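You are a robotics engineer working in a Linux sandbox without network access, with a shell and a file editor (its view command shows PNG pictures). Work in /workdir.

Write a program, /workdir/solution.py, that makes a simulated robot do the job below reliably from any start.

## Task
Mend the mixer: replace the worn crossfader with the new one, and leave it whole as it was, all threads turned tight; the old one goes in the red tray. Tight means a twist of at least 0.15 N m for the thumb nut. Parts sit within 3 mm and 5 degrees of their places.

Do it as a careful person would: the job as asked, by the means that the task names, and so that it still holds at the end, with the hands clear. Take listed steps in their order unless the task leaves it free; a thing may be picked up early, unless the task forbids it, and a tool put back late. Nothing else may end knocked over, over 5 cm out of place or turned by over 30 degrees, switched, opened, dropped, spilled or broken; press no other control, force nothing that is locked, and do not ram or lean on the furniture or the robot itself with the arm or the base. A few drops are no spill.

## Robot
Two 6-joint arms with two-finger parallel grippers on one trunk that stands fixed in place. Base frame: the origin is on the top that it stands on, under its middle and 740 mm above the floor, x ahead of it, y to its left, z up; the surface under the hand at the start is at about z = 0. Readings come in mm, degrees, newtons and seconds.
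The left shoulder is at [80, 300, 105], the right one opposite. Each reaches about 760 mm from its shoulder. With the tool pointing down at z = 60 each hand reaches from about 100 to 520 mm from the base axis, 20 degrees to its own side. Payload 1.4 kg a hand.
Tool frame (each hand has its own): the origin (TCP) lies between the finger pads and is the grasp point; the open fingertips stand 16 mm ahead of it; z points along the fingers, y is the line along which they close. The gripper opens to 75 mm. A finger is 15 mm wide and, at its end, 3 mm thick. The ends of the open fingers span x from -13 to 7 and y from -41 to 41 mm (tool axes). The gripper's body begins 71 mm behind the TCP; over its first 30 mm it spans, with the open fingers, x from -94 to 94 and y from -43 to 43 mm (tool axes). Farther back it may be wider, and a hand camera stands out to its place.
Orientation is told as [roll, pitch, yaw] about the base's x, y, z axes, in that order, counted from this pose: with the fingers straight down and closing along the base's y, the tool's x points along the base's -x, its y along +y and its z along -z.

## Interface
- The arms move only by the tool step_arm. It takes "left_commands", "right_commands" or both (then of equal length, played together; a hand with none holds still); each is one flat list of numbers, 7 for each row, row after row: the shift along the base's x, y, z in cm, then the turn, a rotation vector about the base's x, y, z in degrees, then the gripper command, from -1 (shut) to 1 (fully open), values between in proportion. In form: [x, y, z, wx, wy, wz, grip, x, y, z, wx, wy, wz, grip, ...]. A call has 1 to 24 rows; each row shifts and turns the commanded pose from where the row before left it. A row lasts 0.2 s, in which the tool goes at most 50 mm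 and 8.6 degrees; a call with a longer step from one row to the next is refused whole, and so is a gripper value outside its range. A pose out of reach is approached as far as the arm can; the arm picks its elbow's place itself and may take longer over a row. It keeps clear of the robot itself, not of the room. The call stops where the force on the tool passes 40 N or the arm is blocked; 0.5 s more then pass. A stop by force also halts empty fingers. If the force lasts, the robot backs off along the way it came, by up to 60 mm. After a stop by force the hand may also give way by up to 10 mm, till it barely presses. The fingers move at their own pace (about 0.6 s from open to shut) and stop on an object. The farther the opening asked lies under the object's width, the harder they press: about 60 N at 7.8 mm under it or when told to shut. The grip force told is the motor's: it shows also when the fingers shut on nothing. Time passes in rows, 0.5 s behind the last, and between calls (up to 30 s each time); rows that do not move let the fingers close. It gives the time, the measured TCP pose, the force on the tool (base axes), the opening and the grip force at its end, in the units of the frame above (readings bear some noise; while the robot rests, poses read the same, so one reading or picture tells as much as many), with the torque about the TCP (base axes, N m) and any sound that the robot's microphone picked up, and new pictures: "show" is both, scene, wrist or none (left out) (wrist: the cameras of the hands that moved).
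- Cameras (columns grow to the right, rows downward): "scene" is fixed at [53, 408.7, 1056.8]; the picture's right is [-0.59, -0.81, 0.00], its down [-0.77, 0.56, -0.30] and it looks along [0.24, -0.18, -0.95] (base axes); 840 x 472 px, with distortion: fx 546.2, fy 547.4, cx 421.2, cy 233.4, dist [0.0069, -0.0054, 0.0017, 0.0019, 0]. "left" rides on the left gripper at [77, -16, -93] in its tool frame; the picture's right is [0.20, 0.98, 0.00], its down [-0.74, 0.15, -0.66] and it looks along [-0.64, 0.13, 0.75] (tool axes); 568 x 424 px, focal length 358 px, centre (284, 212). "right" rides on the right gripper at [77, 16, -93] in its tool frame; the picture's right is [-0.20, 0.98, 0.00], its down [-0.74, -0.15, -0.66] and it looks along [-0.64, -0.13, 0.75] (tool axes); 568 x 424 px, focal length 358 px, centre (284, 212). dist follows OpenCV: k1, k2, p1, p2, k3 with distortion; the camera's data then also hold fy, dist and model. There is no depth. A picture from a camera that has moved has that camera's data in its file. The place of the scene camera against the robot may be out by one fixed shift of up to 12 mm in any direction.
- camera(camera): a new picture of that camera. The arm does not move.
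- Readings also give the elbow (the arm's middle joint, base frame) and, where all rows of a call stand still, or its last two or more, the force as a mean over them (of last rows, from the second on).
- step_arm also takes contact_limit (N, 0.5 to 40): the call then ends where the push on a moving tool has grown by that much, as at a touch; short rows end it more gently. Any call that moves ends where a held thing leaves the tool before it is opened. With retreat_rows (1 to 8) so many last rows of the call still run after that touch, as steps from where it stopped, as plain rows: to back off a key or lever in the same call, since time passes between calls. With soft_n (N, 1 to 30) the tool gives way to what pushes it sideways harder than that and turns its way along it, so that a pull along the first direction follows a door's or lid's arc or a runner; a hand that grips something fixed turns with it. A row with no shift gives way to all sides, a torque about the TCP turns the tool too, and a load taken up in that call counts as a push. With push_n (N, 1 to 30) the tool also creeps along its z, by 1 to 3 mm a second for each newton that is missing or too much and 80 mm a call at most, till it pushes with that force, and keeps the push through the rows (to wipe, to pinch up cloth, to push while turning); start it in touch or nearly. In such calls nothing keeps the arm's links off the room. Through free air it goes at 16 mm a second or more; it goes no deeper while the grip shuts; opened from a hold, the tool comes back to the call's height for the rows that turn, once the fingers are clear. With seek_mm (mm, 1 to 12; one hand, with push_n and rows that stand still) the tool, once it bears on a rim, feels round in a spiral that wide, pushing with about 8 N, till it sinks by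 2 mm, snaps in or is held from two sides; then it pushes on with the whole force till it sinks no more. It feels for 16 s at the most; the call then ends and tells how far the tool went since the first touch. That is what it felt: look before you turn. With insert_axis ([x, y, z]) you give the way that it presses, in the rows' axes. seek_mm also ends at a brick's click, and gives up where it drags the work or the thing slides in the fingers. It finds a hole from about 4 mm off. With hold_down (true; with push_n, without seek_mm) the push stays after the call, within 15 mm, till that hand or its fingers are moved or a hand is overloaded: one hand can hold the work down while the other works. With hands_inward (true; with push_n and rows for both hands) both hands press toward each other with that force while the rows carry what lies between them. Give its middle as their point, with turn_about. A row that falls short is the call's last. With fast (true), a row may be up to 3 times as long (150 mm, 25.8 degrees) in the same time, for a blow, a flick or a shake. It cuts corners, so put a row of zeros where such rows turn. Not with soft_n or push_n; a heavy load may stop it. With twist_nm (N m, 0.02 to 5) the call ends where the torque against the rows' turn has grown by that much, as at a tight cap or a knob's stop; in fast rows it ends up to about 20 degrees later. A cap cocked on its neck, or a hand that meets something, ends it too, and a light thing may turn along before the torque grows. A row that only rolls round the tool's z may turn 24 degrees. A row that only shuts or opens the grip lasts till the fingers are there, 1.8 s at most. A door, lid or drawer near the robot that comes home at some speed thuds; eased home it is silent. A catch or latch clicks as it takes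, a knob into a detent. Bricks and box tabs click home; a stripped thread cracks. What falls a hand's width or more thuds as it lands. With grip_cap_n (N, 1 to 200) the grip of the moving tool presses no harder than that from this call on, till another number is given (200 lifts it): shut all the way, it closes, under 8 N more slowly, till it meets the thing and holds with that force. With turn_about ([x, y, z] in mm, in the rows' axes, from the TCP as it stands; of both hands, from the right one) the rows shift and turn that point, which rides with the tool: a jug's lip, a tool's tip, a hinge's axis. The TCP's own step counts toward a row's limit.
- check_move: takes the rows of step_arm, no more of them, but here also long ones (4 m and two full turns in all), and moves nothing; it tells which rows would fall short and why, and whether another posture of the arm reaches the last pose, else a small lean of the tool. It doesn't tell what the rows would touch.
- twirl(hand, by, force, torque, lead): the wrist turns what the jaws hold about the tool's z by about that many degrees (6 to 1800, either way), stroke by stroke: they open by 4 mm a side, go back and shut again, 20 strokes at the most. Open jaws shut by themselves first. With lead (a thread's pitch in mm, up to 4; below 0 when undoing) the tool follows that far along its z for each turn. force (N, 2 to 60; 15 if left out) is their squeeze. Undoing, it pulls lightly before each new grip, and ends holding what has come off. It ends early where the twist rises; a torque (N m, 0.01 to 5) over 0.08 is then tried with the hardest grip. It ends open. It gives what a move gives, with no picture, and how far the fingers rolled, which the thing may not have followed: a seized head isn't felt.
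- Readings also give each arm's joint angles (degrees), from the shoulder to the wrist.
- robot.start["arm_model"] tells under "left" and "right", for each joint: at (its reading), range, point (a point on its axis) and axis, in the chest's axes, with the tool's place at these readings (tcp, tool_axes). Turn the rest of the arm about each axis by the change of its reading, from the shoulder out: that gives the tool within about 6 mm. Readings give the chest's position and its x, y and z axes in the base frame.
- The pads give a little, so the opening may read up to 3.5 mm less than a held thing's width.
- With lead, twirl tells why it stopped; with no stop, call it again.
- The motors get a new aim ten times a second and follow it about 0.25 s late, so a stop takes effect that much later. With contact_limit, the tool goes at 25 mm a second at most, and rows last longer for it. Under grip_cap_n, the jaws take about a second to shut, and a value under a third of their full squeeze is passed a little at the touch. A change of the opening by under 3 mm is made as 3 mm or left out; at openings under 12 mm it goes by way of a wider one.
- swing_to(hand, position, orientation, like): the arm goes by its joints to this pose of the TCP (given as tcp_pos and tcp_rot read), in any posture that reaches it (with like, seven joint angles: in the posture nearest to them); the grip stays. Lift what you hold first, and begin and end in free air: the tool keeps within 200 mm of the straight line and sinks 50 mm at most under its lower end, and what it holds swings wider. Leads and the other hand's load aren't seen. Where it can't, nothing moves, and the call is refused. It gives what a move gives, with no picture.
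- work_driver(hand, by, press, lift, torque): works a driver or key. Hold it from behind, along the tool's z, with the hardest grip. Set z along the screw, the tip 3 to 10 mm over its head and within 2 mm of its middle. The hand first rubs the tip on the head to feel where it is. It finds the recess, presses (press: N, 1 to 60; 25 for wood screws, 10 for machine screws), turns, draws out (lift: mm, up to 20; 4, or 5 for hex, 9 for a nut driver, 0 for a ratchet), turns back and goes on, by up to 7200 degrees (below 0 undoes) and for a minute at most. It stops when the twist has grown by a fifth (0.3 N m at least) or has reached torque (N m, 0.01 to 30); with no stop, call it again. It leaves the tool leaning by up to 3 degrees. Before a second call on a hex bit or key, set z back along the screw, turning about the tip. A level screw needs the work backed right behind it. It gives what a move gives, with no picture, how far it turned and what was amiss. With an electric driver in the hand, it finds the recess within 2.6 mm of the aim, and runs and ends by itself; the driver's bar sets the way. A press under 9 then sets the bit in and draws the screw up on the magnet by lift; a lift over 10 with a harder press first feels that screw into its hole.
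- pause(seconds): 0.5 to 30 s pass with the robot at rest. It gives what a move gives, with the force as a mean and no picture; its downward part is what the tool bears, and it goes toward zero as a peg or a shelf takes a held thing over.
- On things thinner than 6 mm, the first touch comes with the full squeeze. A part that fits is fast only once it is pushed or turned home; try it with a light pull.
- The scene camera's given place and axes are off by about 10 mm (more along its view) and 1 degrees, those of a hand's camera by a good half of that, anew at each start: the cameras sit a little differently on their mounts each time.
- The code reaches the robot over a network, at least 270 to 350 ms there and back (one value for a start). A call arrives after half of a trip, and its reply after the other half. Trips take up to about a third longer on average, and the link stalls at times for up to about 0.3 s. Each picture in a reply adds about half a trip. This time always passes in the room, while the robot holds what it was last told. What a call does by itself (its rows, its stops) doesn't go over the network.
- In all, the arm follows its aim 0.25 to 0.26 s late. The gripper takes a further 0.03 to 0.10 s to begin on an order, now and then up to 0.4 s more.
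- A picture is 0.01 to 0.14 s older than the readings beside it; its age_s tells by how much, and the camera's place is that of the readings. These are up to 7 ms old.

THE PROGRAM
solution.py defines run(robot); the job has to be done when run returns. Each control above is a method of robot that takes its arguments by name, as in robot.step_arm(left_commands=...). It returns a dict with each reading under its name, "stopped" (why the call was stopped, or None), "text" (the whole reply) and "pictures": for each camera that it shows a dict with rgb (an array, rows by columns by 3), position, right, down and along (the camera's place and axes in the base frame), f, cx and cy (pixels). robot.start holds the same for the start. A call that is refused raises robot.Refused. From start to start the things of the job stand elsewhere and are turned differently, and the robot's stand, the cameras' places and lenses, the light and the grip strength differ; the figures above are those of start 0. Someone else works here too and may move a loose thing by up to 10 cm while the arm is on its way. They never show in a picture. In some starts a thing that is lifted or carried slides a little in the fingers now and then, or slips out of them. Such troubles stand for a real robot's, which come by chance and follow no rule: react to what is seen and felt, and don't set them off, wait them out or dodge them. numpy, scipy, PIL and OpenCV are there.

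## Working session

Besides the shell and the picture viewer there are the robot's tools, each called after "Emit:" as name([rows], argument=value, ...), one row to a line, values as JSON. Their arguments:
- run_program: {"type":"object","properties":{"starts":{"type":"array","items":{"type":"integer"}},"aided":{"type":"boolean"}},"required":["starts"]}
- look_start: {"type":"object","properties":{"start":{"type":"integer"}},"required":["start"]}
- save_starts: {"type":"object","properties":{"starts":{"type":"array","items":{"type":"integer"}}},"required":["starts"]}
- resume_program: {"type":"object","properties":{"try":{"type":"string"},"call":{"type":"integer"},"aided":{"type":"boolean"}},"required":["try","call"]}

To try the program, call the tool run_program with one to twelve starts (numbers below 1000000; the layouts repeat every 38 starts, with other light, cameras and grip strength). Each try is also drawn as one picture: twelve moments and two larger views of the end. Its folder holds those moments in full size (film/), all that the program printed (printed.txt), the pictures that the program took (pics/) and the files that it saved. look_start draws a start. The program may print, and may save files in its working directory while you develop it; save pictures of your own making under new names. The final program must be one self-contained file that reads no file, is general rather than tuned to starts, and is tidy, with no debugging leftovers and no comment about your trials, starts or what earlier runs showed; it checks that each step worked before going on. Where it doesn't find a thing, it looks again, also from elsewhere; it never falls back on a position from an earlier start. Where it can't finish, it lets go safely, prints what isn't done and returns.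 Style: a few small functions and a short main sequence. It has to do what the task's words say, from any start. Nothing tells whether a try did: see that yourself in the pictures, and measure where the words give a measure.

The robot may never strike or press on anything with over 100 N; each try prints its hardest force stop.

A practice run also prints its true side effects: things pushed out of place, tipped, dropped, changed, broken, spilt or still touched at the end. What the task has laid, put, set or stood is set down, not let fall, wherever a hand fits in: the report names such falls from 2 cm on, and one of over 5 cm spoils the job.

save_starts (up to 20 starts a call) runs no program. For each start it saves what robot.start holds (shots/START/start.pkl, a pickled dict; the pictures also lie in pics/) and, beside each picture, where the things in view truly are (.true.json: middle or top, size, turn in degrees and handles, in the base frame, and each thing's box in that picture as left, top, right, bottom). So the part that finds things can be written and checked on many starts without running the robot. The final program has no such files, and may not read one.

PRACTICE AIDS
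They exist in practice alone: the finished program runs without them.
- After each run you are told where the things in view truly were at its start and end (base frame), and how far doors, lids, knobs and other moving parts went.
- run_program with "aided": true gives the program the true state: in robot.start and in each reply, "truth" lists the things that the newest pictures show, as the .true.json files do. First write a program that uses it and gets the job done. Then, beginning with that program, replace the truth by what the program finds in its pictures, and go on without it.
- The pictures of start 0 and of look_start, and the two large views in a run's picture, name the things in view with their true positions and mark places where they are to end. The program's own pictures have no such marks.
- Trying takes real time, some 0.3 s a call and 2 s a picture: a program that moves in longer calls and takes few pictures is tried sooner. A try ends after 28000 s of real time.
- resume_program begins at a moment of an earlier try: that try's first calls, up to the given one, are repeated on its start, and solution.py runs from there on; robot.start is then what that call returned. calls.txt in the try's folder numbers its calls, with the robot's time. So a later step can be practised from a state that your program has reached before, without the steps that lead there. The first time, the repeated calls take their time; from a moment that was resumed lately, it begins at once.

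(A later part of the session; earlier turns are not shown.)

View /workdir/tmp/o.png

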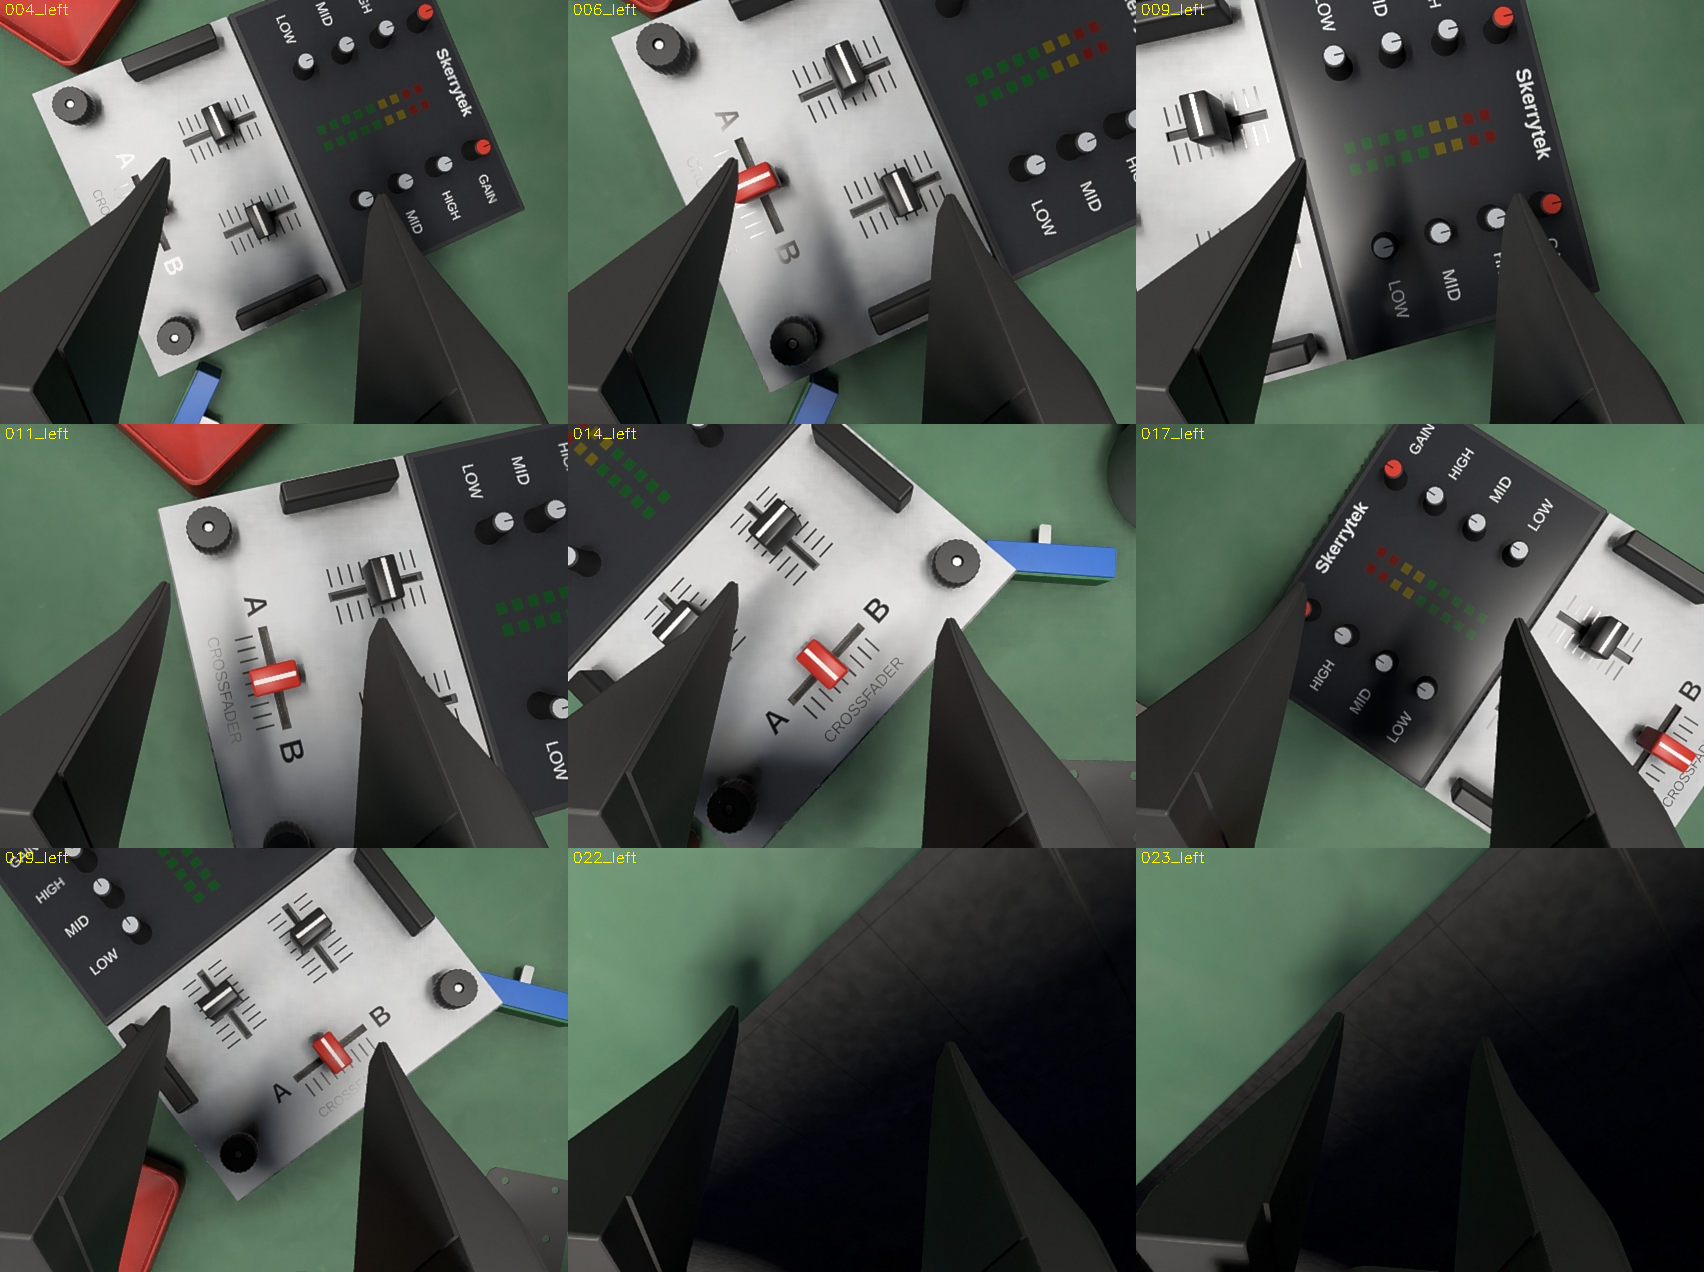

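```bash
cd /workdir; cat > tmp/a.py <<'E'
import cv2,numpy as np
K=np.array([[358.2,0,283.5],[0,358.2,211.5],[0,0,1]])
def rect(f,uv,xy,z=61,s=5,box=(-115,115,-155,155)):
    im=cv2.imread(f)
    ok,r,t=cv2.solvePnP(np.array([[*p,61] for p in xy],float),np.array(uv,float),K,None)
    X,Y=np.meshgrid(np.arange(box[0],box[1],1/s),np.arange(box[3],box[2],-1/s))
    P=np.stack([X,Y,X*0+z],-1).reshape(-1,3)
    R=cv2.Rodrigues(r)[0]; c=P@R.T+t.ravel(); q=(c[:,:2]/c[:,2:]*358.2+[283.5,211.5]).reshape(*X.shape,2).astype('f4')
    print((-R.T@t).ravel(), cv2.projectPoints(np.array([[*p,61] for p in xy],float),r,t,K,None)[0].reshape(-1,2)-uv)
    o=cv2.remap(im,q[...,0],q[...,1],cv2.INTER_CUBIC)
    for x in range(-110,111,10):
        cv2.line(o,(int((x-box[0])*s),0),(int((x-box[0])*s),8),(0,255,255)); cv2.putText(o,str(x),(int((x-box[0])*s)-10,20),0,.35,(0,255,255))
    for y in range(-150,151,10):
        cv2.line(o,(0,int((box[3]-y)*s)),(8,int((box[3]-y)*s)),(0,255,255)); cv2.putText(o,str(y),(10,int((box[3]-y)*s)+4),0,.35,(0,255,255))
    return o
C=[(-109,-148.5),(-109,-1.5),(109,-1.5),(109,-148.5)]
a=rect('runs/005_start2/pics/004_left.png',[(33,93.5),(227,17),(346,290),(159,377)],C,s=4)
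b=rect('runs/005_start2/pics/019_left.png',[(237,352),(108,176),(502,153),(383,0)],[C[0],C[1],C[3],(109,-17)],s=4)
cv2.imwrite('tmp/o.png',np.hstack([a,b]))
E
python3 tmp/a.py
```

```text
[ 34.64247005 -38.97225802 321.86598417] [[-0.08154154 -0.12089196]
 [-0.15760362  0.19873903]
 [ 0.26824787  0.16323726]
 [-0.02268378 -0.22748665]]
[ -29.59330809 -100.56356806  299.13453162] [[ 0.89073011  0.41342101]
 [ 0.35381646 -1.21927862]
 [ 0.4416926   1.49701554]
 [-1.71338624 -0.73093426]]
```

View /workdir/tmp/o.png

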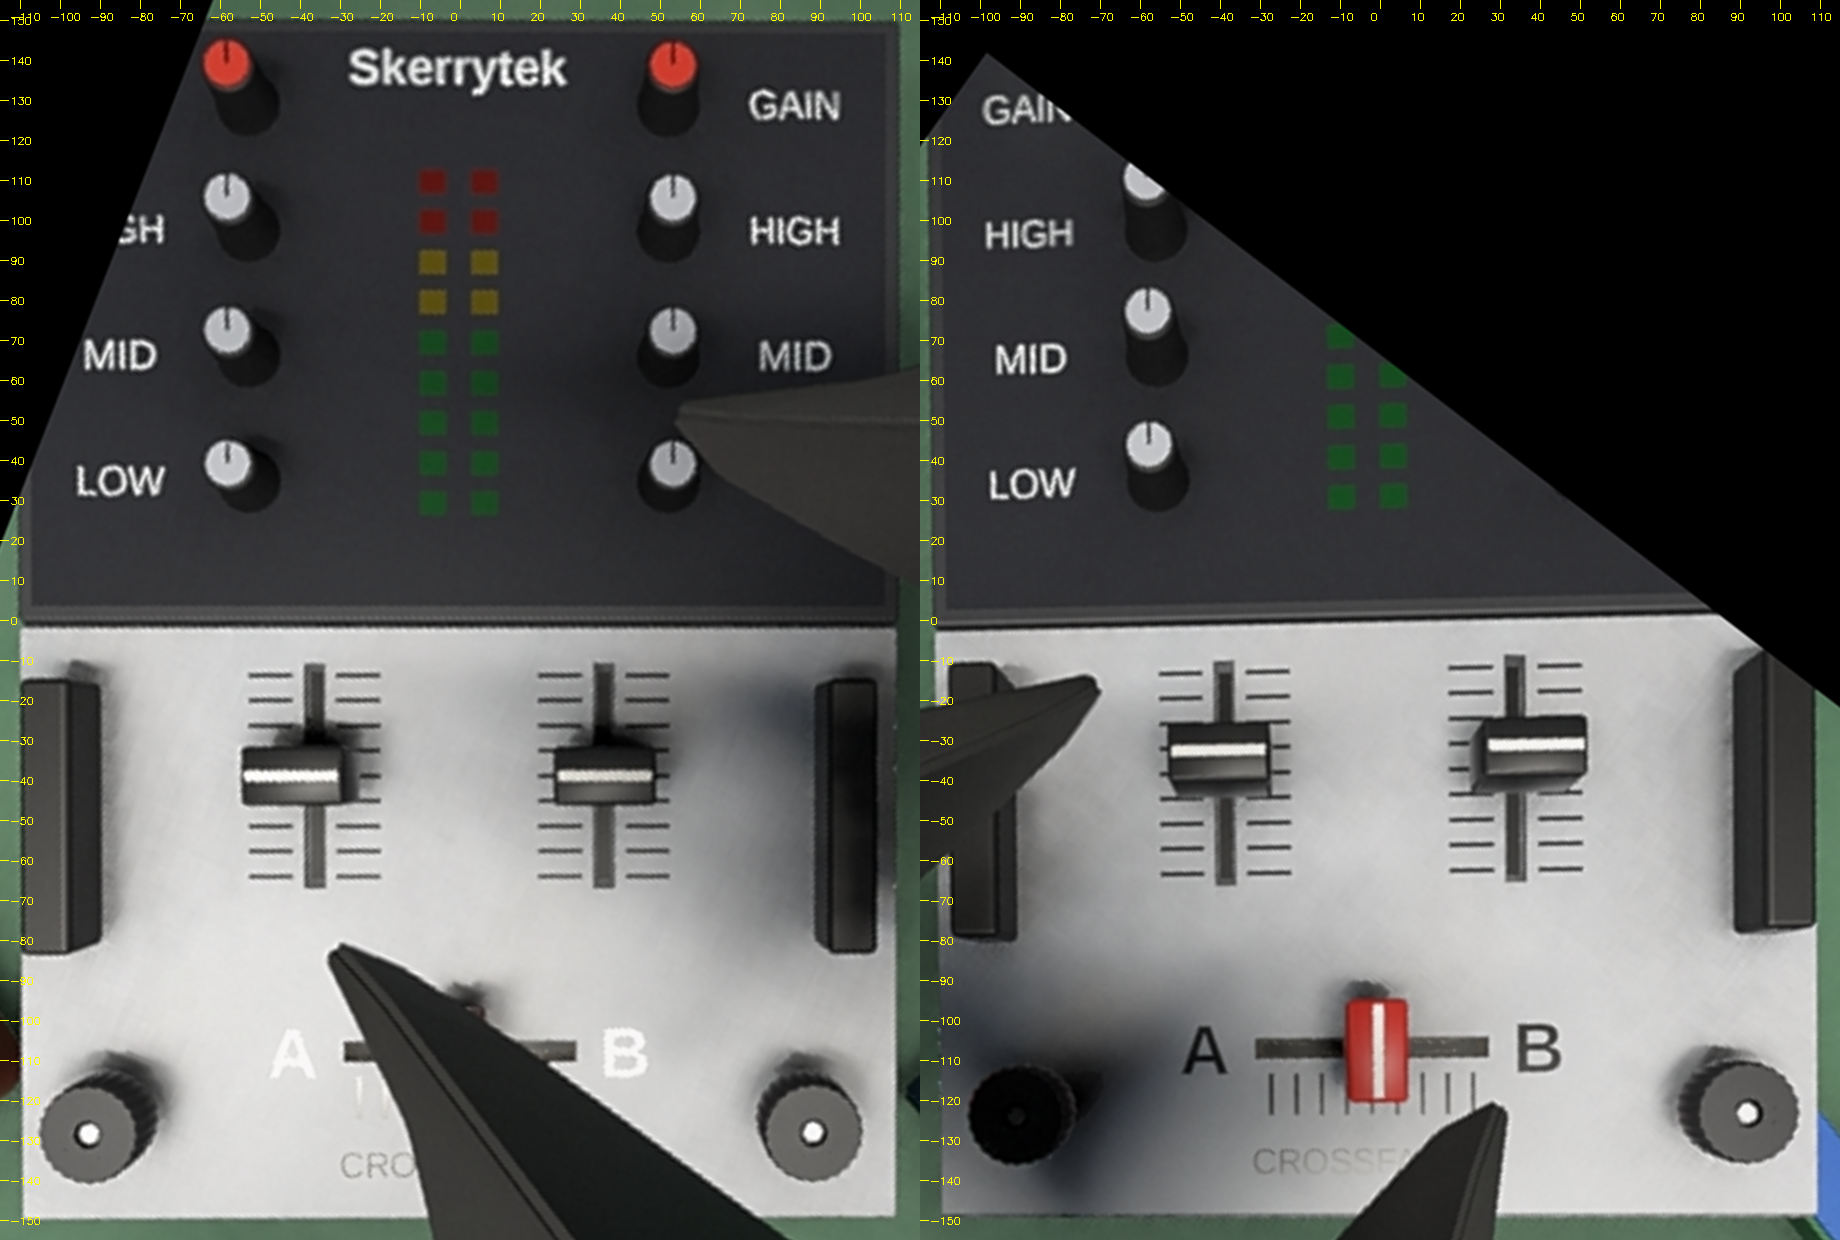

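```bash
cd /workdir; cat > tmp/a.py <<'E'
import cv2,numpy as np
def g(f,box,s):
    im=cv2.imread(f).astype('f4')/255
    x0,y0,x1,y1=box
    o=cv2.resize((im**.55*255)[y0:y1,x0:x1],None,fx=s,fy=s,interpolation=cv2.INTER_CUBIC).clip(0,255).astype('u1')
    for x in range(x0,x1,20): cv2.line(o,(int((x-x0+.5)*s),0),(int((x-x0+.5)*s),6),(0,0,255)); cv2.putText(o,str(x),(int((x-x0)*s)-8,16),0,.35,(0,0,255))
    for y in range(y0,y1,20): cv2.line(o,(0,int((y-y0+.5)*s)),(6,int((y-y0+.5)*s)),(0,0,255)); cv2.putText(o,str(y),(8,int((y-y0)*s)+4),0,.35,(0,0,255))
    return o
a=g('runs/005_start2/pics/011_left.png',(0,140,568,424),3)
b=g('runs/004_start0/pics/004_left.png',(0,140,568,424),3)
cv2.imwrite('tmp/o.png',np.vstack([a,b]))
E
python3 tmp/a.py
```

```text
(no output)
```

View /workdir/tmp/o.png

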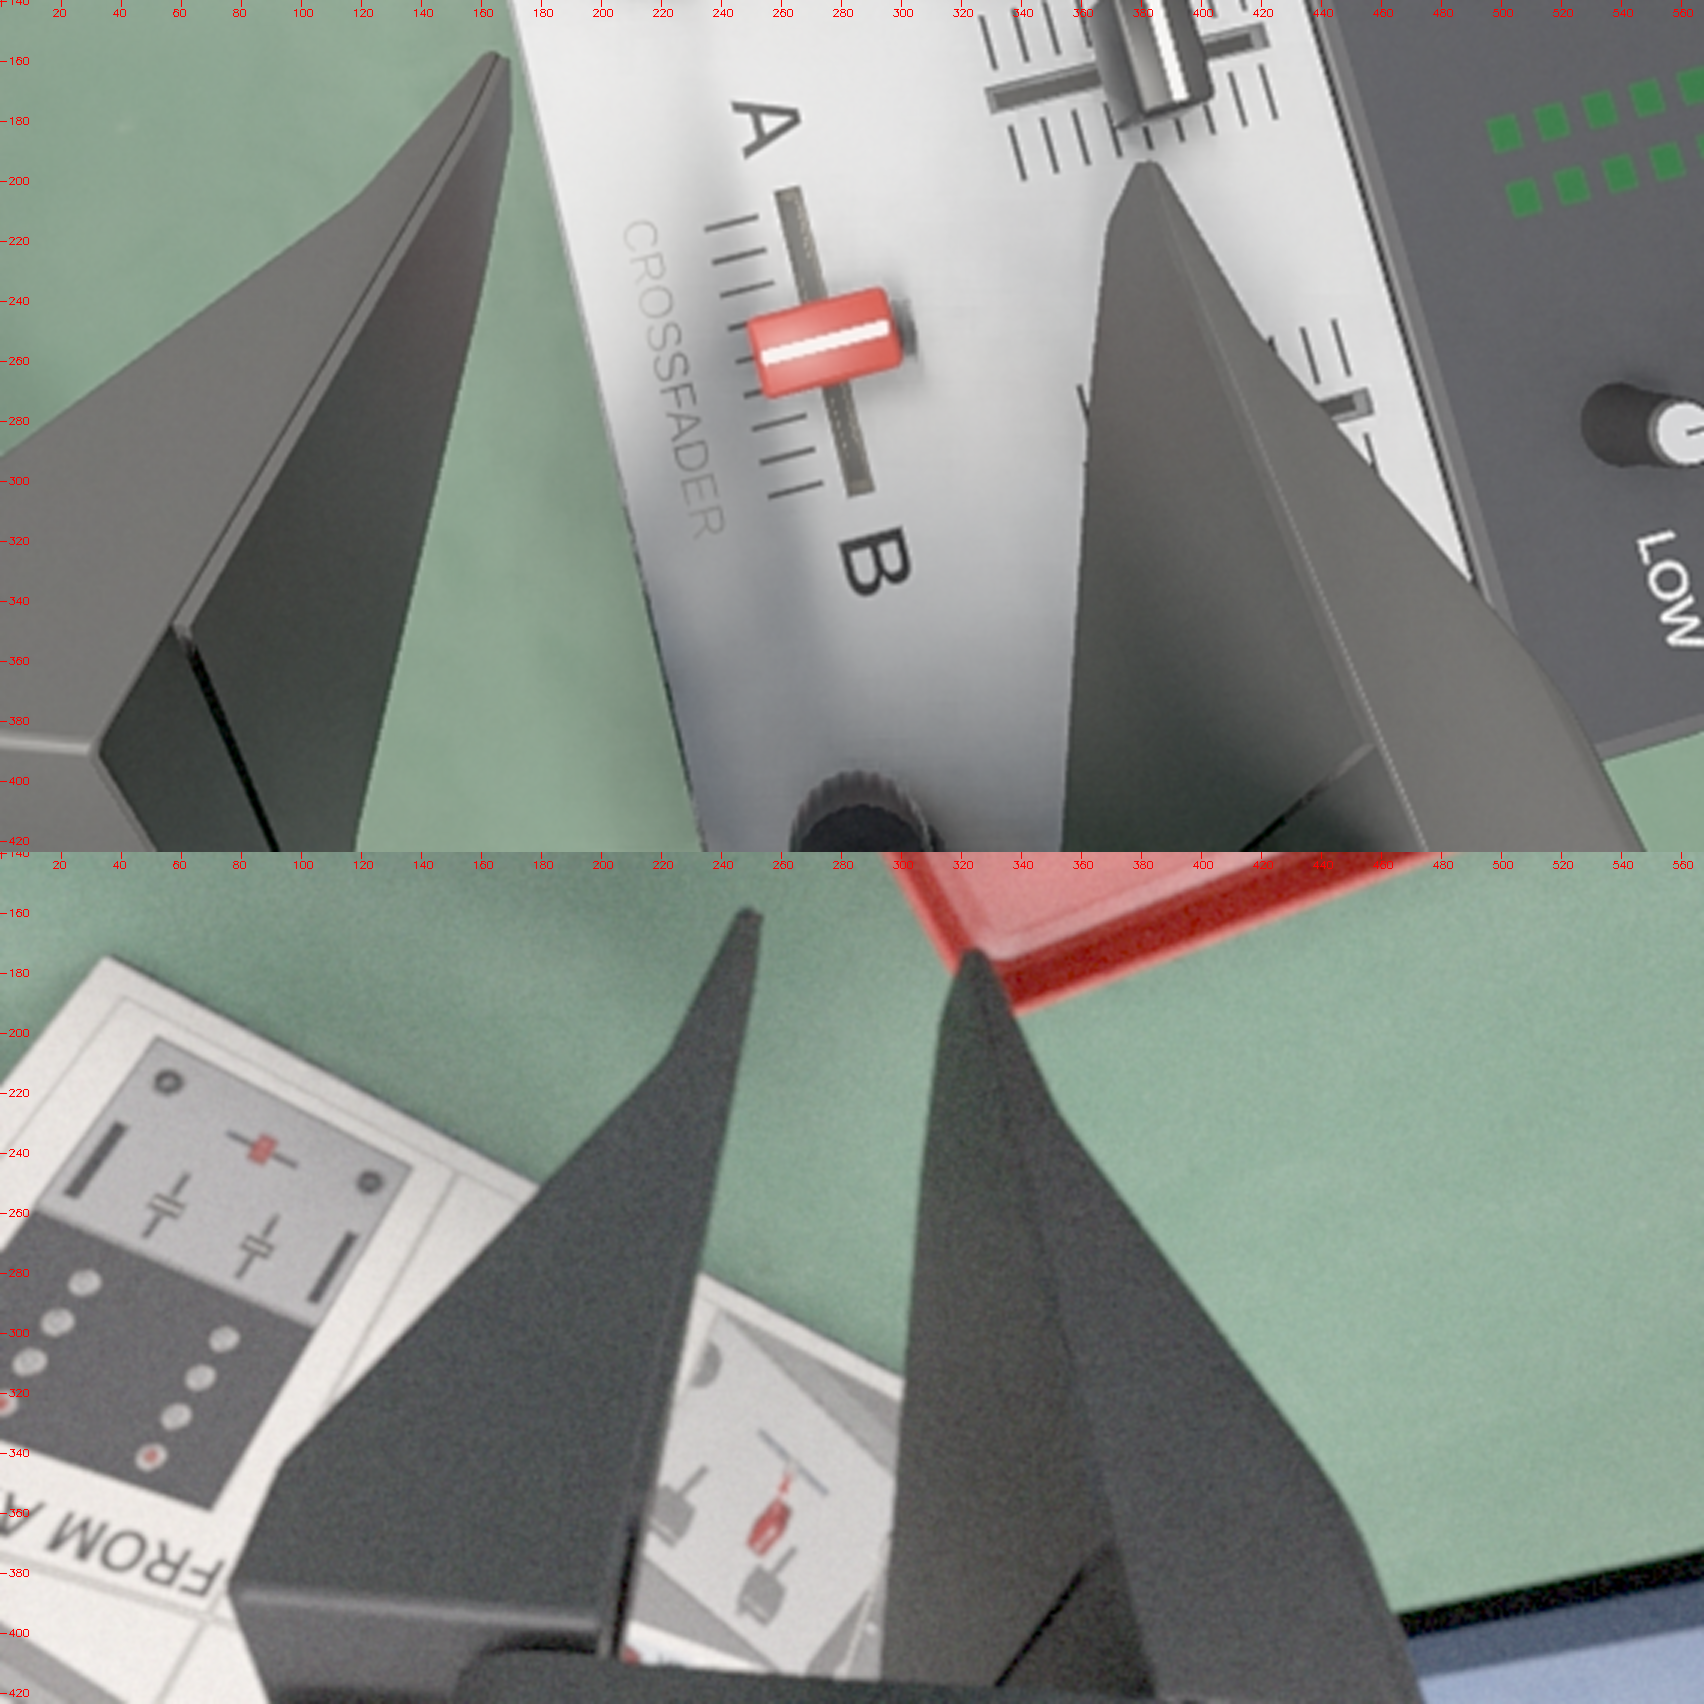

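```bash
cd /workdir; mkdir -p src
cat > src/10_geometry.py <<'E'
"""Replace the crossfader of a scratch mixer with one arm, guided by its hand camera.

Lengths are in mm and angles in degrees. Poses are 4 x 4 matrices in the frame of the arm's
readings. These are only good locally, so every part is measured again right where it is handled.
"""
from collections import Counter

import cv2
import numpy as np
from scipy.spatial.transform import Rotation

inv = np.linalg.inv
norm = np.linalg.norm


class Trouble(Exception):
    """A step did not work out."""


# ---------------------------------------------------------------- poses

def pose(x=0.0, y=0.0, z=0.0, roll=0.0, pitch=0.0, yaw=0.0):
    matrix = np.eye(4)
    matrix[:3, :3] = Rotation.from_euler("xyz", [roll, pitch, yaw], degrees=True).as_matrix()
    matrix[:3, 3] = x, y, z
    return matrix


def to_pose(twist):
    """The pose for a shift and a rotation vector."""
    matrix = np.eye(4)
    matrix[:3, :3] = cv2.Rodrigues(np.radians(twist[3:]))[0]
    matrix[:3, 3] = twist[:3]
    return matrix


def to_twist(matrix):
    return np.r_[matrix[:3, 3], Rotation.from_matrix(matrix[:3, :3]).as_rotvec(degrees=True)]


def step_between(a, b):
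    """Shift and turn, in the base's axes, that lead from one pose to another."""
    return np.r_[b[:3, 3] - a[:3, 3], to_twist(b @ inv(a))[3:]]


def stepped(a, step):
    b = to_pose(np.r_[0, 0, 0, step[3:]]) @ a
    b[:3, 3] = a[:3, 3] + step[:3]
    return b


def apply(matrix, points):
    return np.asarray(points, float) @ matrix[:3, :3].T + matrix[:3, 3]


def heading(matrix):
    return np.degrees(np.arctan2(matrix[1, 0], matrix[0, 0]))


def angle_between(a, b):
    return np.degrees(np.arccos(np.clip(a @ b, -1, 1)))


DOWN = pose(pitch=180)
E
cat > src/30_vision.py <<'E'


# ---------------------------------------------------------------- fitting shapes to pictures

class View:
    """A picture with the pose of its camera."""

    def __init__(self, picture, camera=None):
        self.rgb = picture["rgb"].astype(np.float32)
        self.lens = np.array([picture["f"], picture.get("fy", picture["f"])])
        self.centre = np.array([picture["cx"], picture["cy"]]) - 0.5
        if picture.get("dist") is not None:
            matrix = np.eye(3)
            matrix[[0, 1], [0, 1]], matrix[:2, 2] = self.lens, self.centre
            self.rgb = cv2.undistort(self.rgb, matrix, np.asarray(picture["dist"], float))
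        self.size = np.array(self.rgb.shape[1::-1])
        self.smooth = cv2.GaussianBlur(self.rgb, (0, 0), 0.7)
        self.camera = camera_pose(picture) if camera is None else camera

    def project(self, points):
        """Pixels of points that are given in the camera's frame."""
        return points[..., :2] / np.maximum(points[..., 2:], 1) * self.lens + self.centre

    def pixels(self, points):
        return self.project(apply(inv(self.camera), points))

    def inside(self, pixels, margin=0):
        return ((pixels >= margin) & (pixels <= self.size - 1 - margin)).all(-1)

    def on_level(self, pixels, z):
        """Where the rays through these pixels meet a level plane."""
        flat = (np.asarray(pixels, float) - self.centre) / self.lens
        rays = np.concatenate([flat, np.ones_like(flat[..., :1])], -1) @ self.camera[:3, :3].T
        return self.camera[:3, 3] + rays * (z - self.camera[2, 3]) / np.minimum(rays[..., 2:], -1e-3)


def camera_pose(picture):
    matrix = np.eye(4)
    axes = np.column_stack([picture["right"], picture["down"], picture["along"]])
    matrix[:3, :3] = Rotation.from_matrix(axes).as_matrix()
    matrix[:3, 3] = picture["position"]
    return matrix


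def sample(image, pixels):
    grid = pixels.reshape(len(pixels), -1, 2).astype(np.float32)
    values = cv2.remap(image, grid, None, cv2.INTER_LINEAR, borderMode=cv2.BORDER_REPLICATE)
    return values.reshape(pixels.shape[:-1] + image.shape[2:])


def clip_near(corners, near=15):
    """The part of a polygon that lies in front of the camera."""
    if corners[:, 2].min() >= near:
        return corners
    kept = []
    for a, b in zip(corners, np.roll(corners, -1, 0)):
        if a[2] >= near:
            kept.append(a)
        if (a[2] >= near) != (b[2] >= near):
            kept.append(a + (b - a) * (near - a[2]) / (b[2] - a[2]))
    return np.array(kept)


def render(view, things):
    """Flat colours, inverse depth and the index of the thing seen, for (shape, pose) pairs."""
    width, height = view.size
    colours = np.full((height, width, 3), MAT, np.float32)
    nearness = np.zeros((height, width), np.float32)
    owner = np.full((height, width), -1, np.int8)
    us, vs = ((np.arange(n, dtype=np.float32) - c) / f for n, c, f in zip(view.size, view.centre, view.lens))
    for index, (shape, place) in enumerate(things):
        local = inv(view.camera) @ place
        for corners, normal, colour in shape.faces:
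            corners, normal = apply(local, corners), local[:3, :3] @ normal
            distance = normal @ corners[0]
            if distance > -0.1 or corners[:, 2].max() < 16:
                continue
            outline = view.project(clip_near(corners))
            u0, v0 = np.clip(outline.min(0), 0, view.size).astype(int)
            u1, v1 = np.clip(outline.max(0) + 2, 0, view.size).astype(int)
            if u0 >= u1 or v0 >= v1:
                continue
            mask = np.zeros((v1 - v0, u1 - u0), np.uint8)
            cv2.fillPoly(mask, [((outline - (u0, v0)) * 16).round().astype(np.int32)], 1, shift=4)
            a, b, c = normal / distance
            near = np.minimum(a * us[u0:u1] + b * vs[v0:v1, None] + c, 1 / max(corners[:, 2].min(), 15))
            box = np.s_[v0:v1, u0:u1]
            won = (mask > 0) & (near > nearness[box])
            colours[box][won], nearness[box][won], owner[box][won] = colour, near[won], index
    return colours, nearness, owner


class Edges:
    """Points on those edges of a shape that should show in a view, with the contrast across them."""

    def __init__(self, view, shape, place, others=(), spacing=5):
        local = inv(view.camera) @ place
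        self.ends, thin = shape.outline(inv(local)[:3, 3])
        spans = norm(np.diff(view.project(apply(local, self.ends)), axis=1)[:, 0], axis=1)
        counts = np.clip((spans / spacing).round(), 1, 70).astype(int)
        which = np.repeat(np.arange(len(counts)), counts)
        share = np.concatenate([(np.arange(n) + 0.5) / n for n in counts])[:, None]
        self.ends, self.thin, self.share = self.ends[which], thin[which], share
        self.points = self.ends[:, 0] * (1 - share) + self.ends[:, 1] * share
        self.contrast = np.zeros_like(self.points)
        seen, pixels, normals = self.projected(view, local)
        colours, nearness, owner = render(view, [(shape, place), *others])
        sides = pixels[:, None] + normals[:, None] * np.array([-2.2, 0, 2.2])[:, None]
        u, v = np.clip(sides.round(), 0, view.size - 1).astype(int).T
        depth = 1 / np.maximum(nearness[v, u], 1e-5)
        self.contrast = np.where(self.thin[:, None], colours[v[1], u[1]], colours[v[2], u[2]] - colours[v[0], u[0]])
        covered = (owner[v, u] > 0) & (depth < seen[:, 2] - 2)
        strong = norm(self.contrast, axis=1) > np.where(self.thin, 150, 30)
        keep = (seen[:, 2] > 20) & view.inside(pixels, 3) & (depth[1] > seen[:, 2] * 0.98 - 1)
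        keep &= ~covered.any(0) & (owner[v, u] == 0).any(0) & strong
        for name in ("ends", "thin", "share", "points", "contrast"):
            setattr(self, name, getattr(self, name)[keep])
        self.contrast /= norm(self.contrast, axis=1, keepdims=True)

    def projected(self, view, local):
        """The points in the camera's frame, their pixels and the edges' normals in the picture."""
        seen = apply(local, self.points)
        pixels = view.project(seen)
        along = view.project(seen + 0.01 * (self.ends[:, 1] - self.ends[:, 0]) @ local[:3, :3].T) - pixels
        along /= norm(along, axis=1, keepdims=True) + 1e-12
        return seen, pixels, along[:, ::-1] * (-1, 1)

    def match(self, view, pixels, normals, reach):
        """How far across each edge the picture shows it, and how clearly (0 to 1)."""
        offsets = np.arange(-reach - 2, reach + 2.1, 0.5)
        across = pixels[:, None] + normals[:, None] * offsets[:, None]
        along = normals[:, None, ::-1] * (1.5, -1.5)
        colour = sum(sample(view.smooth, across + k * along) for k in (-1, 0, 1)) / 3
        profile = np.einsum("nkc,nc->nk", colour, self.contrast)
        rise = profile[:, 6:-2] - profile[:, 2:-6]
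        dip = (profile[:, 8:] + profile[:, :-8] - 2 * profile[:, 4:-4]) * 0.7
        response = np.where(self.thin[:, None], dip, rise)
        offsets = offsets[4:-4]
        middle = response[:, 1:-1]
        peaks = (middle >= response[:, :-2]) & (middle > response[:, 2:]) & (middle > 0)
        best = (peaks * np.abs(middle) * np.exp(-0.5 * (offsets[1:-1] / reach) ** 2)).argmax(1)
        rows = np.arange(len(best))
        left, top, right = (response[rows, best + k] for k in (0, 1, 2))
        found = offsets[best + 1] + np.clip(0.25 * (right - left) / (2 * top - left - right + 1e-6), -0.5, 0.5)
        return found, peaks[rows, best] * top ** 2 / (top ** 2 + 12 ** 2)

    def best_shifts(self, view, local, reach, count):
        """The shifts in the picture at which the edges fit best, with their scores."""
        _, pixels, normals = self.projected(view, local)
        chosen = np.flatnonzero(~self.thin)
        chosen = chosen[::len(chosen) // 250 + 1]
        steps = np.arange(-reach, reach + 1, 2.0)
        shifts = np.stack(np.meshgrid(steps, steps), -1).reshape(-1, 2)
        spots, across = pixels[chosen, None] + shifts, normals[chosen, None] * 2.5
        soft = cv2.GaussianBlur(view.rgb, (0, 0), 1.6)
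        rise = np.einsum("nkc,nc->nk", sample(soft, spots + across) - sample(soft, spots - across), self.contrast[chosen])
        score = (rise / (np.abs(rise) + 25) * view.inside(spots)).mean(0).reshape(len(steps), -1)
        peaks = np.flatnonzero(score >= cv2.dilate(score, np.ones((5, 5))))
        return [(score.flat[k], shifts[k]) for k in peaks[np.argsort(-score.flat[peaks])[:count]]]


def refine(view, edges, place, guess, spread, reaches):
    """Least squares on the edges, held toward a guess; gives the pose and the share that fits."""
    for reach in reaches:
        local = inv(view.camera) @ place
        seen, pixels, normals = edges.projected(view, local)
        offsets, clarity = edges.match(view, pixels, normals, reach)
        clarity = clarity * view.inside(pixels, 2)
        pull = normals * view.lens / seen[:, 2:]
        pull = np.c_[pull, -(pull * seen[:, :2]).sum(1) / seen[:, 2]] @ local[:3, :3]
        jacobian = np.c_[pull, np.radians(np.cross(edges.points, pull))]
        drift, step = to_twist(inv(guess) @ place), np.zeros(6)
        prior = 1 / np.square(spread)
        for scale in (reach / 2, reach / 3, reach / 4, reach / 4):
            weight = 0.5 * clarity / (1 + ((offsets - jacobian @ step) / scale) ** 2) ** 2
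            weighted = jacobian.T * weight
            step = np.linalg.solve(weighted @ jacobian + np.diag(prior), weighted @ offsets - prior * drift)
        place = place @ to_pose(step)
    return place, np.mean(clarity * np.exp(-0.5 * ((offsets - jacobian @ step) / 0.9) ** 2))


def fit(view, shape, guess, spread, others=(), search=0, spacing=5):
    """The pose of a shape near a guess, and how well it fits (0 to 1).

    spread tells the guess's doubt along and about the shape's axes; search, in pixels, lets the
    shape be sought that far from where the guess shows it.
    """
    edges = Edges(view, shape, guess, others, spacing)
    if (~edges.thin).sum() < 8:
        return guess, 0.0
    local = inv(view.camera) @ guess
    middle = apply(local, edges.points).mean(0)
    shifts = [shift for _, shift in edges.best_shifts(view, local, search, 3)] if search else []
    trials = []
    for shift in [np.zeros(2), *shifts]:
        moved = pose(*(view.camera[:3, :3] @ np.r_[shift * middle[2] / view.lens, 0])) @ guess
        trials.append(refine(view, edges, moved, guess, spread, (8, 8, 6, 6, 4, 4, 3) if search else (5, 4, 3)))
    place = max(trials, key=lambda trial: trial[1])[0]
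    edges = Edges(view, shape, place, others, spacing)
    if len(edges.points) < 8:
        return guess, 0.0
    return refine(view, edges, place, guess, spread, (4, 3, 2.5, 2.5))
E
cat > src/20_shapes.py <<'E'


# ---------------------------------------------------------------- what the things look like

MAT, BLACK, CASE, PANEL = (90, 135, 100), (30, 30, 32), (50, 55, 60), (48, 48, 55)
SILVER, WHITE, RED, BLUE = (190, 190, 198), (225, 225, 225), (205, 45, 40), (60, 110, 205)
SLOT, FINGER = (65, 63, 60), (40, 40, 40)


class Shape:
    """Flat coloured faces, and thin dark lines printed on them."""

    def __init__(self, faces=(), lines=()):
        self.faces, self.lines = list(faces), list(lines)

    def __add__(self, other):
        return Shape(self.faces + other.faces, self.lines + other.lines)

    def at(self, place):
        faces = [(apply(place, corners), place[:3, :3] @ normal, colour) for corners, normal, colour in self.faces]
        return Shape(faces, [apply(place, line) for line in self.lines])

    def outline(self, eye):
        """The edges that part two colours as seen from this point, and which of them are lines."""
        edges = Counter()
        for corners, normal, colour in self.faces:
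            if normal @ (eye - corners[0]) > 0:
                keys = list(map(tuple, corners.round(4).tolist()))
                edges.update((min(a, b), max(a, b), colour) for a, b in zip(keys, keys[1:] + keys[:1]))
        ends = list(dict.fromkeys(key[:2] for key, count in edges.items() if count == 1))
        return np.array(ends + self.lines), np.arange(len(ends) + len(self.lines)) >= len(ends)


def face(corners, colour):
    """A face whose corners run anticlockwise as seen from outside."""
    corners = np.array(corners, float)
    normal = np.cross(corners, np.roll(corners, -1, 0)).sum(0)
    return Shape([(corners, normal / norm(normal), colour)])


def oblong(x, y, z, length, width):
    return np.array([(x + i * length / 2, y + j * width / 2, z) for i, j in ((-1, -1), (1, -1), (1, 1), (-1, 1))])


def circle(x, y, z, diameter, corners=20):
    angles = np.arange(corners) * 2 * np.pi / corners
    return np.c_[np.cos(angles), np.sin(angles), 0 * angles] * diameter / 2 + (x, y, z)


def walls(rings, colour):
    return total(face([low[k - 1], low[k], high[k], high[k - 1]], colour)
                 for low, high in zip(rings, rings[1:]) for k in range(len(low)))


def solid(rings, colour, top=None):
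    """A body lofted through rings of corners, from the lowest up."""
    return walls(rings, colour) + face(rings[0][::-1], colour) + face(rings[-1], top or colour)


def block(x, y, low, high, length, width, colour, top=None):
    return solid([oblong(x, y, z, length, width) for z in (low, high)], colour, top)


def peg(x, y, low, high, diameter, colour, top=None, corners=20):
    return solid([circle(x, y, z, diameter, corners) for z in (low, high)], colour, top)


def total(shapes):
    return sum(shapes, Shape())
E
cat > dev/vis.py <<'E'
import json, pickle, glob, os
import numpy as np, cv2
def load(*names):
    g={}
    for n in names: exec(open(f'/workdir/src/{n}').read(),g)
    return g
def pic(f):
    d=json.load(open(f[:-4]+'.json')); d['rgb']=cv2.imread(f)[:,:,::-1].copy(); return d
def overlay(G,view,items,s=2,box=None,gamma=.7,others=()):
    im=((view.rgb[:,:,::-1]/255).clip(0,1)**gamma*255).astype('u1')
    im=cv2.resize(im,None,fx=s,fy=s,interpolation=cv2.INTER_CUBIC)
    for k,(shape,place) in enumerate(items):
        e=G['Edges'](view,shape,place,[it for j,it in enumerate(items) if j!=k]+list(others),4)
        if not len(e.points): continue
        _,px,n=e.projected(view,np.linalg.inv(view.camera)@place)
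        off,cl=e.match(view,px,n,3)
        for p,o,c in zip(px,off,cl):
            col=(0,255,0) if abs(o)<.8 and c>.3 else (0,255,255) if c>.3 else (0,0,255)
            cv2.circle(im,tuple((((p+.5)*s-.5)*16).round().astype(int)),16,col,-1,cv2.LINE_AA,4)
    if box: im=im[box[1]*s:box[3]*s,box[0]*s:box[2]*s]
    return im
E
cat > tmp/a.py <<'E'
import sys; sys.path.insert(0,'dev')
from vis import *
G=load('10_geometry.py','20_shapes.py','30_vision.py'); globals().update(G)
s=1
al=np.array([-.643,.133*s,.754]); al/=np.linalg.norm(al); ri=np.array([.2025*s,.979,0]); ri-=al*(ri@al); ri/=np.linalg.norm(ri)
c=np.array([77.4,-16.2*s,-93.]);RC=np.array([ri,np.cross(al,ri),al]).T
def ray(u,v): return RC@np.array([(u-283.5)/358.2,(v-211.5)/358.2,1])
def bp(u,v,y): d=ray(u,v); return c+d*(y-c[1])/d[1]
# start 2 gap 75
for nm,y,L in (('near',-37.5,[(170,159),(170,183),(119,423),(63,352),(33,389),(92,423)]),('far',37.5,[(379,195),(368,218),(353,423),(457,387),(385,194)])):
    for p in L: print(nm,p,bp(*p,y).round(1))
def tri(p,q,dy):
    a=ray(*p);b=ray(*q)
    t=np.linalg.lstsq(np.c_[a,-b],np.array([0,dy,0]),rcond=None)[0]; return (c+a*t[0]).round(1)
print(tri((171,145),(250,158.5),-26),tri((395,185),(325,172.5),26),tri((128,195),(223,205),-26),tri((437,243),(352,225),26),tri((37,385),(202,396),-26))
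E
python3 tmp/a.py
```

```text
near (170, 159) [ 13.5 -37.5  -2.3]
near (170, 183) [  4.5 -37.5  -2.3]
near (119, 423) [-32.8 -37.5 -58.5]
near (63, 352) [ 22.4 -37.5 -67.2]
near (33, 389) [ 25.9 -37.5 -73.8]
near (92, 423) [ -6.8 -37.5 -67. ]
far (379, 195) [ 0.4 37.5 15.8]
far (368, 218) [-11.7  37.5  15.7]
far (353, 423) [-57.7  37.5 -45.4]
far (457, 387) [  6.   37.5 -59. ]
far (385, 194) [ 4.2 37.5 11.8]
[ 10.8 -39.9   9.5] [10.1 38.4  9.8] [  8.6 -45.7 -15.6] [ 13.2  42.3 -21.1] [ 12.3 -42.9 -68.1]
```

```bash
cd /workdir; cat >> dev/vis.py <<'E'
from scipy.spatial import cKDTree
def verts(sh): return np.vstack([f[0] for f in sh.faces]+list(sh.lines))
def bundle(G,build,P,obs,places,guesses,spread,reaches=(5,4,3,2.5,2.5),psig=3,fixed=(),verbose=True):
    """obs: (view,arg,key,others); build(P,arg)->Shape; places[key] pose"""
    names=[k for k in P if k not in fixed]; P0=dict(P); keys=list(places); n=len(names)
    for reach in reaches:
        N=n+6*len(keys); H=np.zeros((N,N)); g=np.zeros(N); cache={}; q=[]; rows=[]
        for view,arg,key,others in obs:
            if arg not in cache:
                sh=build(P,arg); V=verts(sh)
                dV=np.stack([(verts(build({**P,k:P[k]+.01},arg))-V)/.01 for k in names],-1)
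                cache[arg]=(sh,cKDTree(V),dV)
            sh,tree,dV=cache[arg]; place=places[key]
            e=G['Edges'](view,sh,place,others,4)
            if len(e.points)<5: continue
            local=np.linalg.inv(view.camera)@place
            seen,px,nr=e.projected(view,local); off,cl=e.match(view,px,nr,reach)
            pull=nr*view.lens/seen[:,2:]; pull=np.c_[pull,-(pull*seen[:,:2]).sum(1)/seen[:,2]]@local[:3,:3]
            i0=tree.query(e.ends[:,0])[1]; i1=tree.query(e.ends[:,1])[1]
            dP=dV[i0]*(1-e.share[:,:,None])+dV[i1]*e.share[:,:,None]
            J=np.c_[np.einsum('nc,ncp->np',pull,dP),pull,np.radians(np.cross(e.points,pull))]
            idx=np.r_[np.arange(n),n+6*keys.index(key)+np.arange(6)]
            rows.append((J,idx,off,cl)); q.append(np.mean(cl*np.exp(-.5*(off/.9)**2)))
        x=np.zeros(N)
        for scale in (reach/2,reach/3,reach/4):
            H=np.zeros((N,N)); g=np.zeros(N)
            for J,idx,off,cl in rows:
                w=.5*cl/(1+((off-J@x[idx])/scale)**2)**2
                H[np.ix_(idx,idx)]+=(J.T*w)@J; g[idx]+=(J.T*w)@off
            for i,k in enumerate(names): H[i,i]+=1/psig**2; g[i]-=(P[k]-P0[k])/psig**2
            for j,k in enumerate(keys):
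                d=G['to_twist'](np.linalg.inv(guesses[k])@places[k]); ii=n+6*j+np.arange(6)
                H[ii,ii]+=1/np.square(spread); g[ii]-=d/np.square(spread)
            x=np.linalg.solve(H,g)
        for i,k in enumerate(names): P[k]+=x[i]
        for j,k in enumerate(keys): places[k]=places[k]@G['to_pose'](x[n+6*j:n+6*j+6])
        if verbose: print('reach',reach,'quality',np.mean(q).round(3))
    sd=np.sqrt(np.diag(np.linalg.inv(H)))[:n]
    if verbose: print(', '.join(f'{k}={P[k]:.2f}({s:.2f})' for k,s in zip(names,sd)))
    return P
def mount(side):
    s=1 if side=='left' else -1
    al=np.array([-.643,.133*s,.754]); al/=np.linalg.norm(al); ri=np.array([.2025*s,.979,0]); ri-=al*(ri@al); ri/=np.linalg.norm(ri)
    T=np.eye(4); T[:3,:3]=np.array([ri,np.cross(al,ri),al]).T; T[:3,3]=[77.4,-16.2*s,-93.]; return T
E
cat > tmp/fing.py <<'E'
import sys; sys.path.insert(0,'dev')
from vis import *
G=load('10_geometry.py','20_shapes.py','30_vision.py'); globals().update(G)
def build(P,gap):
    out=Shape()
    for s in (1,-1):
        rings=[]
        for k in '3210':
            z=P['z'+k]; t=P['t'+k]
            f=(z-P['z0'])/(P['z2']-P['z0'])
            a=P['a0']+(P['a2']-P['a0'])*f; b=P['b0']+(P['b2']-P['b0'])*f
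            r=np.array([(a,0,z),(b,0,z),(b-P['c'+k],t,z),(a+P['d'+k],t,z)])
            r[:,1]=(r[:,1]+gap/2+P['g'])*s
            rings.append(r[::s])
        out=out+solid(rings,FINGER)
    return out
P=dict(z0=16,z1=-8,z2=-52,z3=-65,t0=2.5,t1=7,t2=25,t3=27,a0=-4,b0=4,a2=-40,b2=12,g=0,**{c+k:0. for c in 'cd' for k in '0123'})
if __name__=='__main__':
    obs=[]
    for f,gap in (('002',75),('003',49),('004',23),('006',0)):
        obs.append((View(pic(f'runs/004_start0/pics/{f}_left.png'),mount('left')),gap,'0',()))
    for f,gap in (('011',75),('014',75),('023',48.8),('024',23.1)):
        obs.append((View(pic(f'runs/005_start2/pics/{f}_left.png'),mount('left')),gap,'2',()))
    places={'0':pose(6.4,-.7,-6.3),'2':pose(3,-4,-6)}; guesses={k:pose() for k in places}
    sp=np.array([5,5,5,.4,.4,.4])
    for k in range(3):
        P=bundle(G,build,P,obs,places,guesses,sp,reaches=(25,15,10,6,4,3) if k==0 else (8,5,3,3),psig=10,fixed=('z0','g'))
    for k in places: print(k,to_twist(places[k]).round(2))
    pickle.dump((P,places),open('tmp/fing.pkl','wb'))
    ims=[overlay(G,v,[(build(P,g),places[k])],1) for v,g,k,_ in obs]
    cv2.imwrite('tmp/o.png',np.vstack([np.hstack([i[130:] for i in ims[:3]]),np.hstack([i[130:] for i in ims[3:6]])]))
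E
time python3 tmp/fing.py | grep -v ^reach
```

```text
z1=-12.97(0.57), z2=-55.21(0.52), z3=-66.88(0.38), t0=2.57(0.19), t1=6.71(0.20), t2=23.62(0.24), t3=21.09(0.21), a0=-4.26(2.92), b0=8.44(2.93), a2=-52.35(2.97), b2=14.43(4.02), c0=-0.48(0.57), c1=0.29(1.26), c2=2.59(3.01), c3=-12.31(3.53), d0=0.00(10.00), d1=0.00(10.00), d2=0.00(10.00), d3=-0.00(10.00)
z1=-13.04(0.57), z2=-54.62(0.65), z3=-66.47(0.38), t0=2.58(0.19), t1=6.81(0.20), t2=23.41(0.30), t3=21.28(0.20), a0=-4.48(2.92), b0=8.00(2.93), a2=-52.83(2.99), b2=13.06(4.22), c0=-0.48(0.55), c1=-0.00(1.39), c2=1.73(3.31), c3=-12.24(3.85), d0=0.00(10.00), d1=0.00(10.00), d2=0.00(10.00), d3=-0.00(10.00)
z1=-13.03(0.57), z2=-54.62(0.65), z3=-66.44(0.38), t0=2.58(0.19), t1=6.80(0.20), t2=23.41(0.30), t3=21.28(0.20), a0=-4.56(2.92), b0=7.92(2.93), a2=-52.87(2.98), b2=11.34(3.87), c0=-0.48(0.55), c1=-0.70(1.17), c2=0.10(2.75), c3=-14.04(3.21), d0=0.00(10.00), d1=0.00(10.00), d2=0.00(10.00), d3=0.00(10.00)
0 [ 3.06 -1.14 -7.49 -0.31 -0.24  0.15]
2 [-3.54 -3.45 -5.09 -0.72  0.23 -0.6 ]
real	0m2.932s
user	0m2.987s
sys	0m0.131s
```

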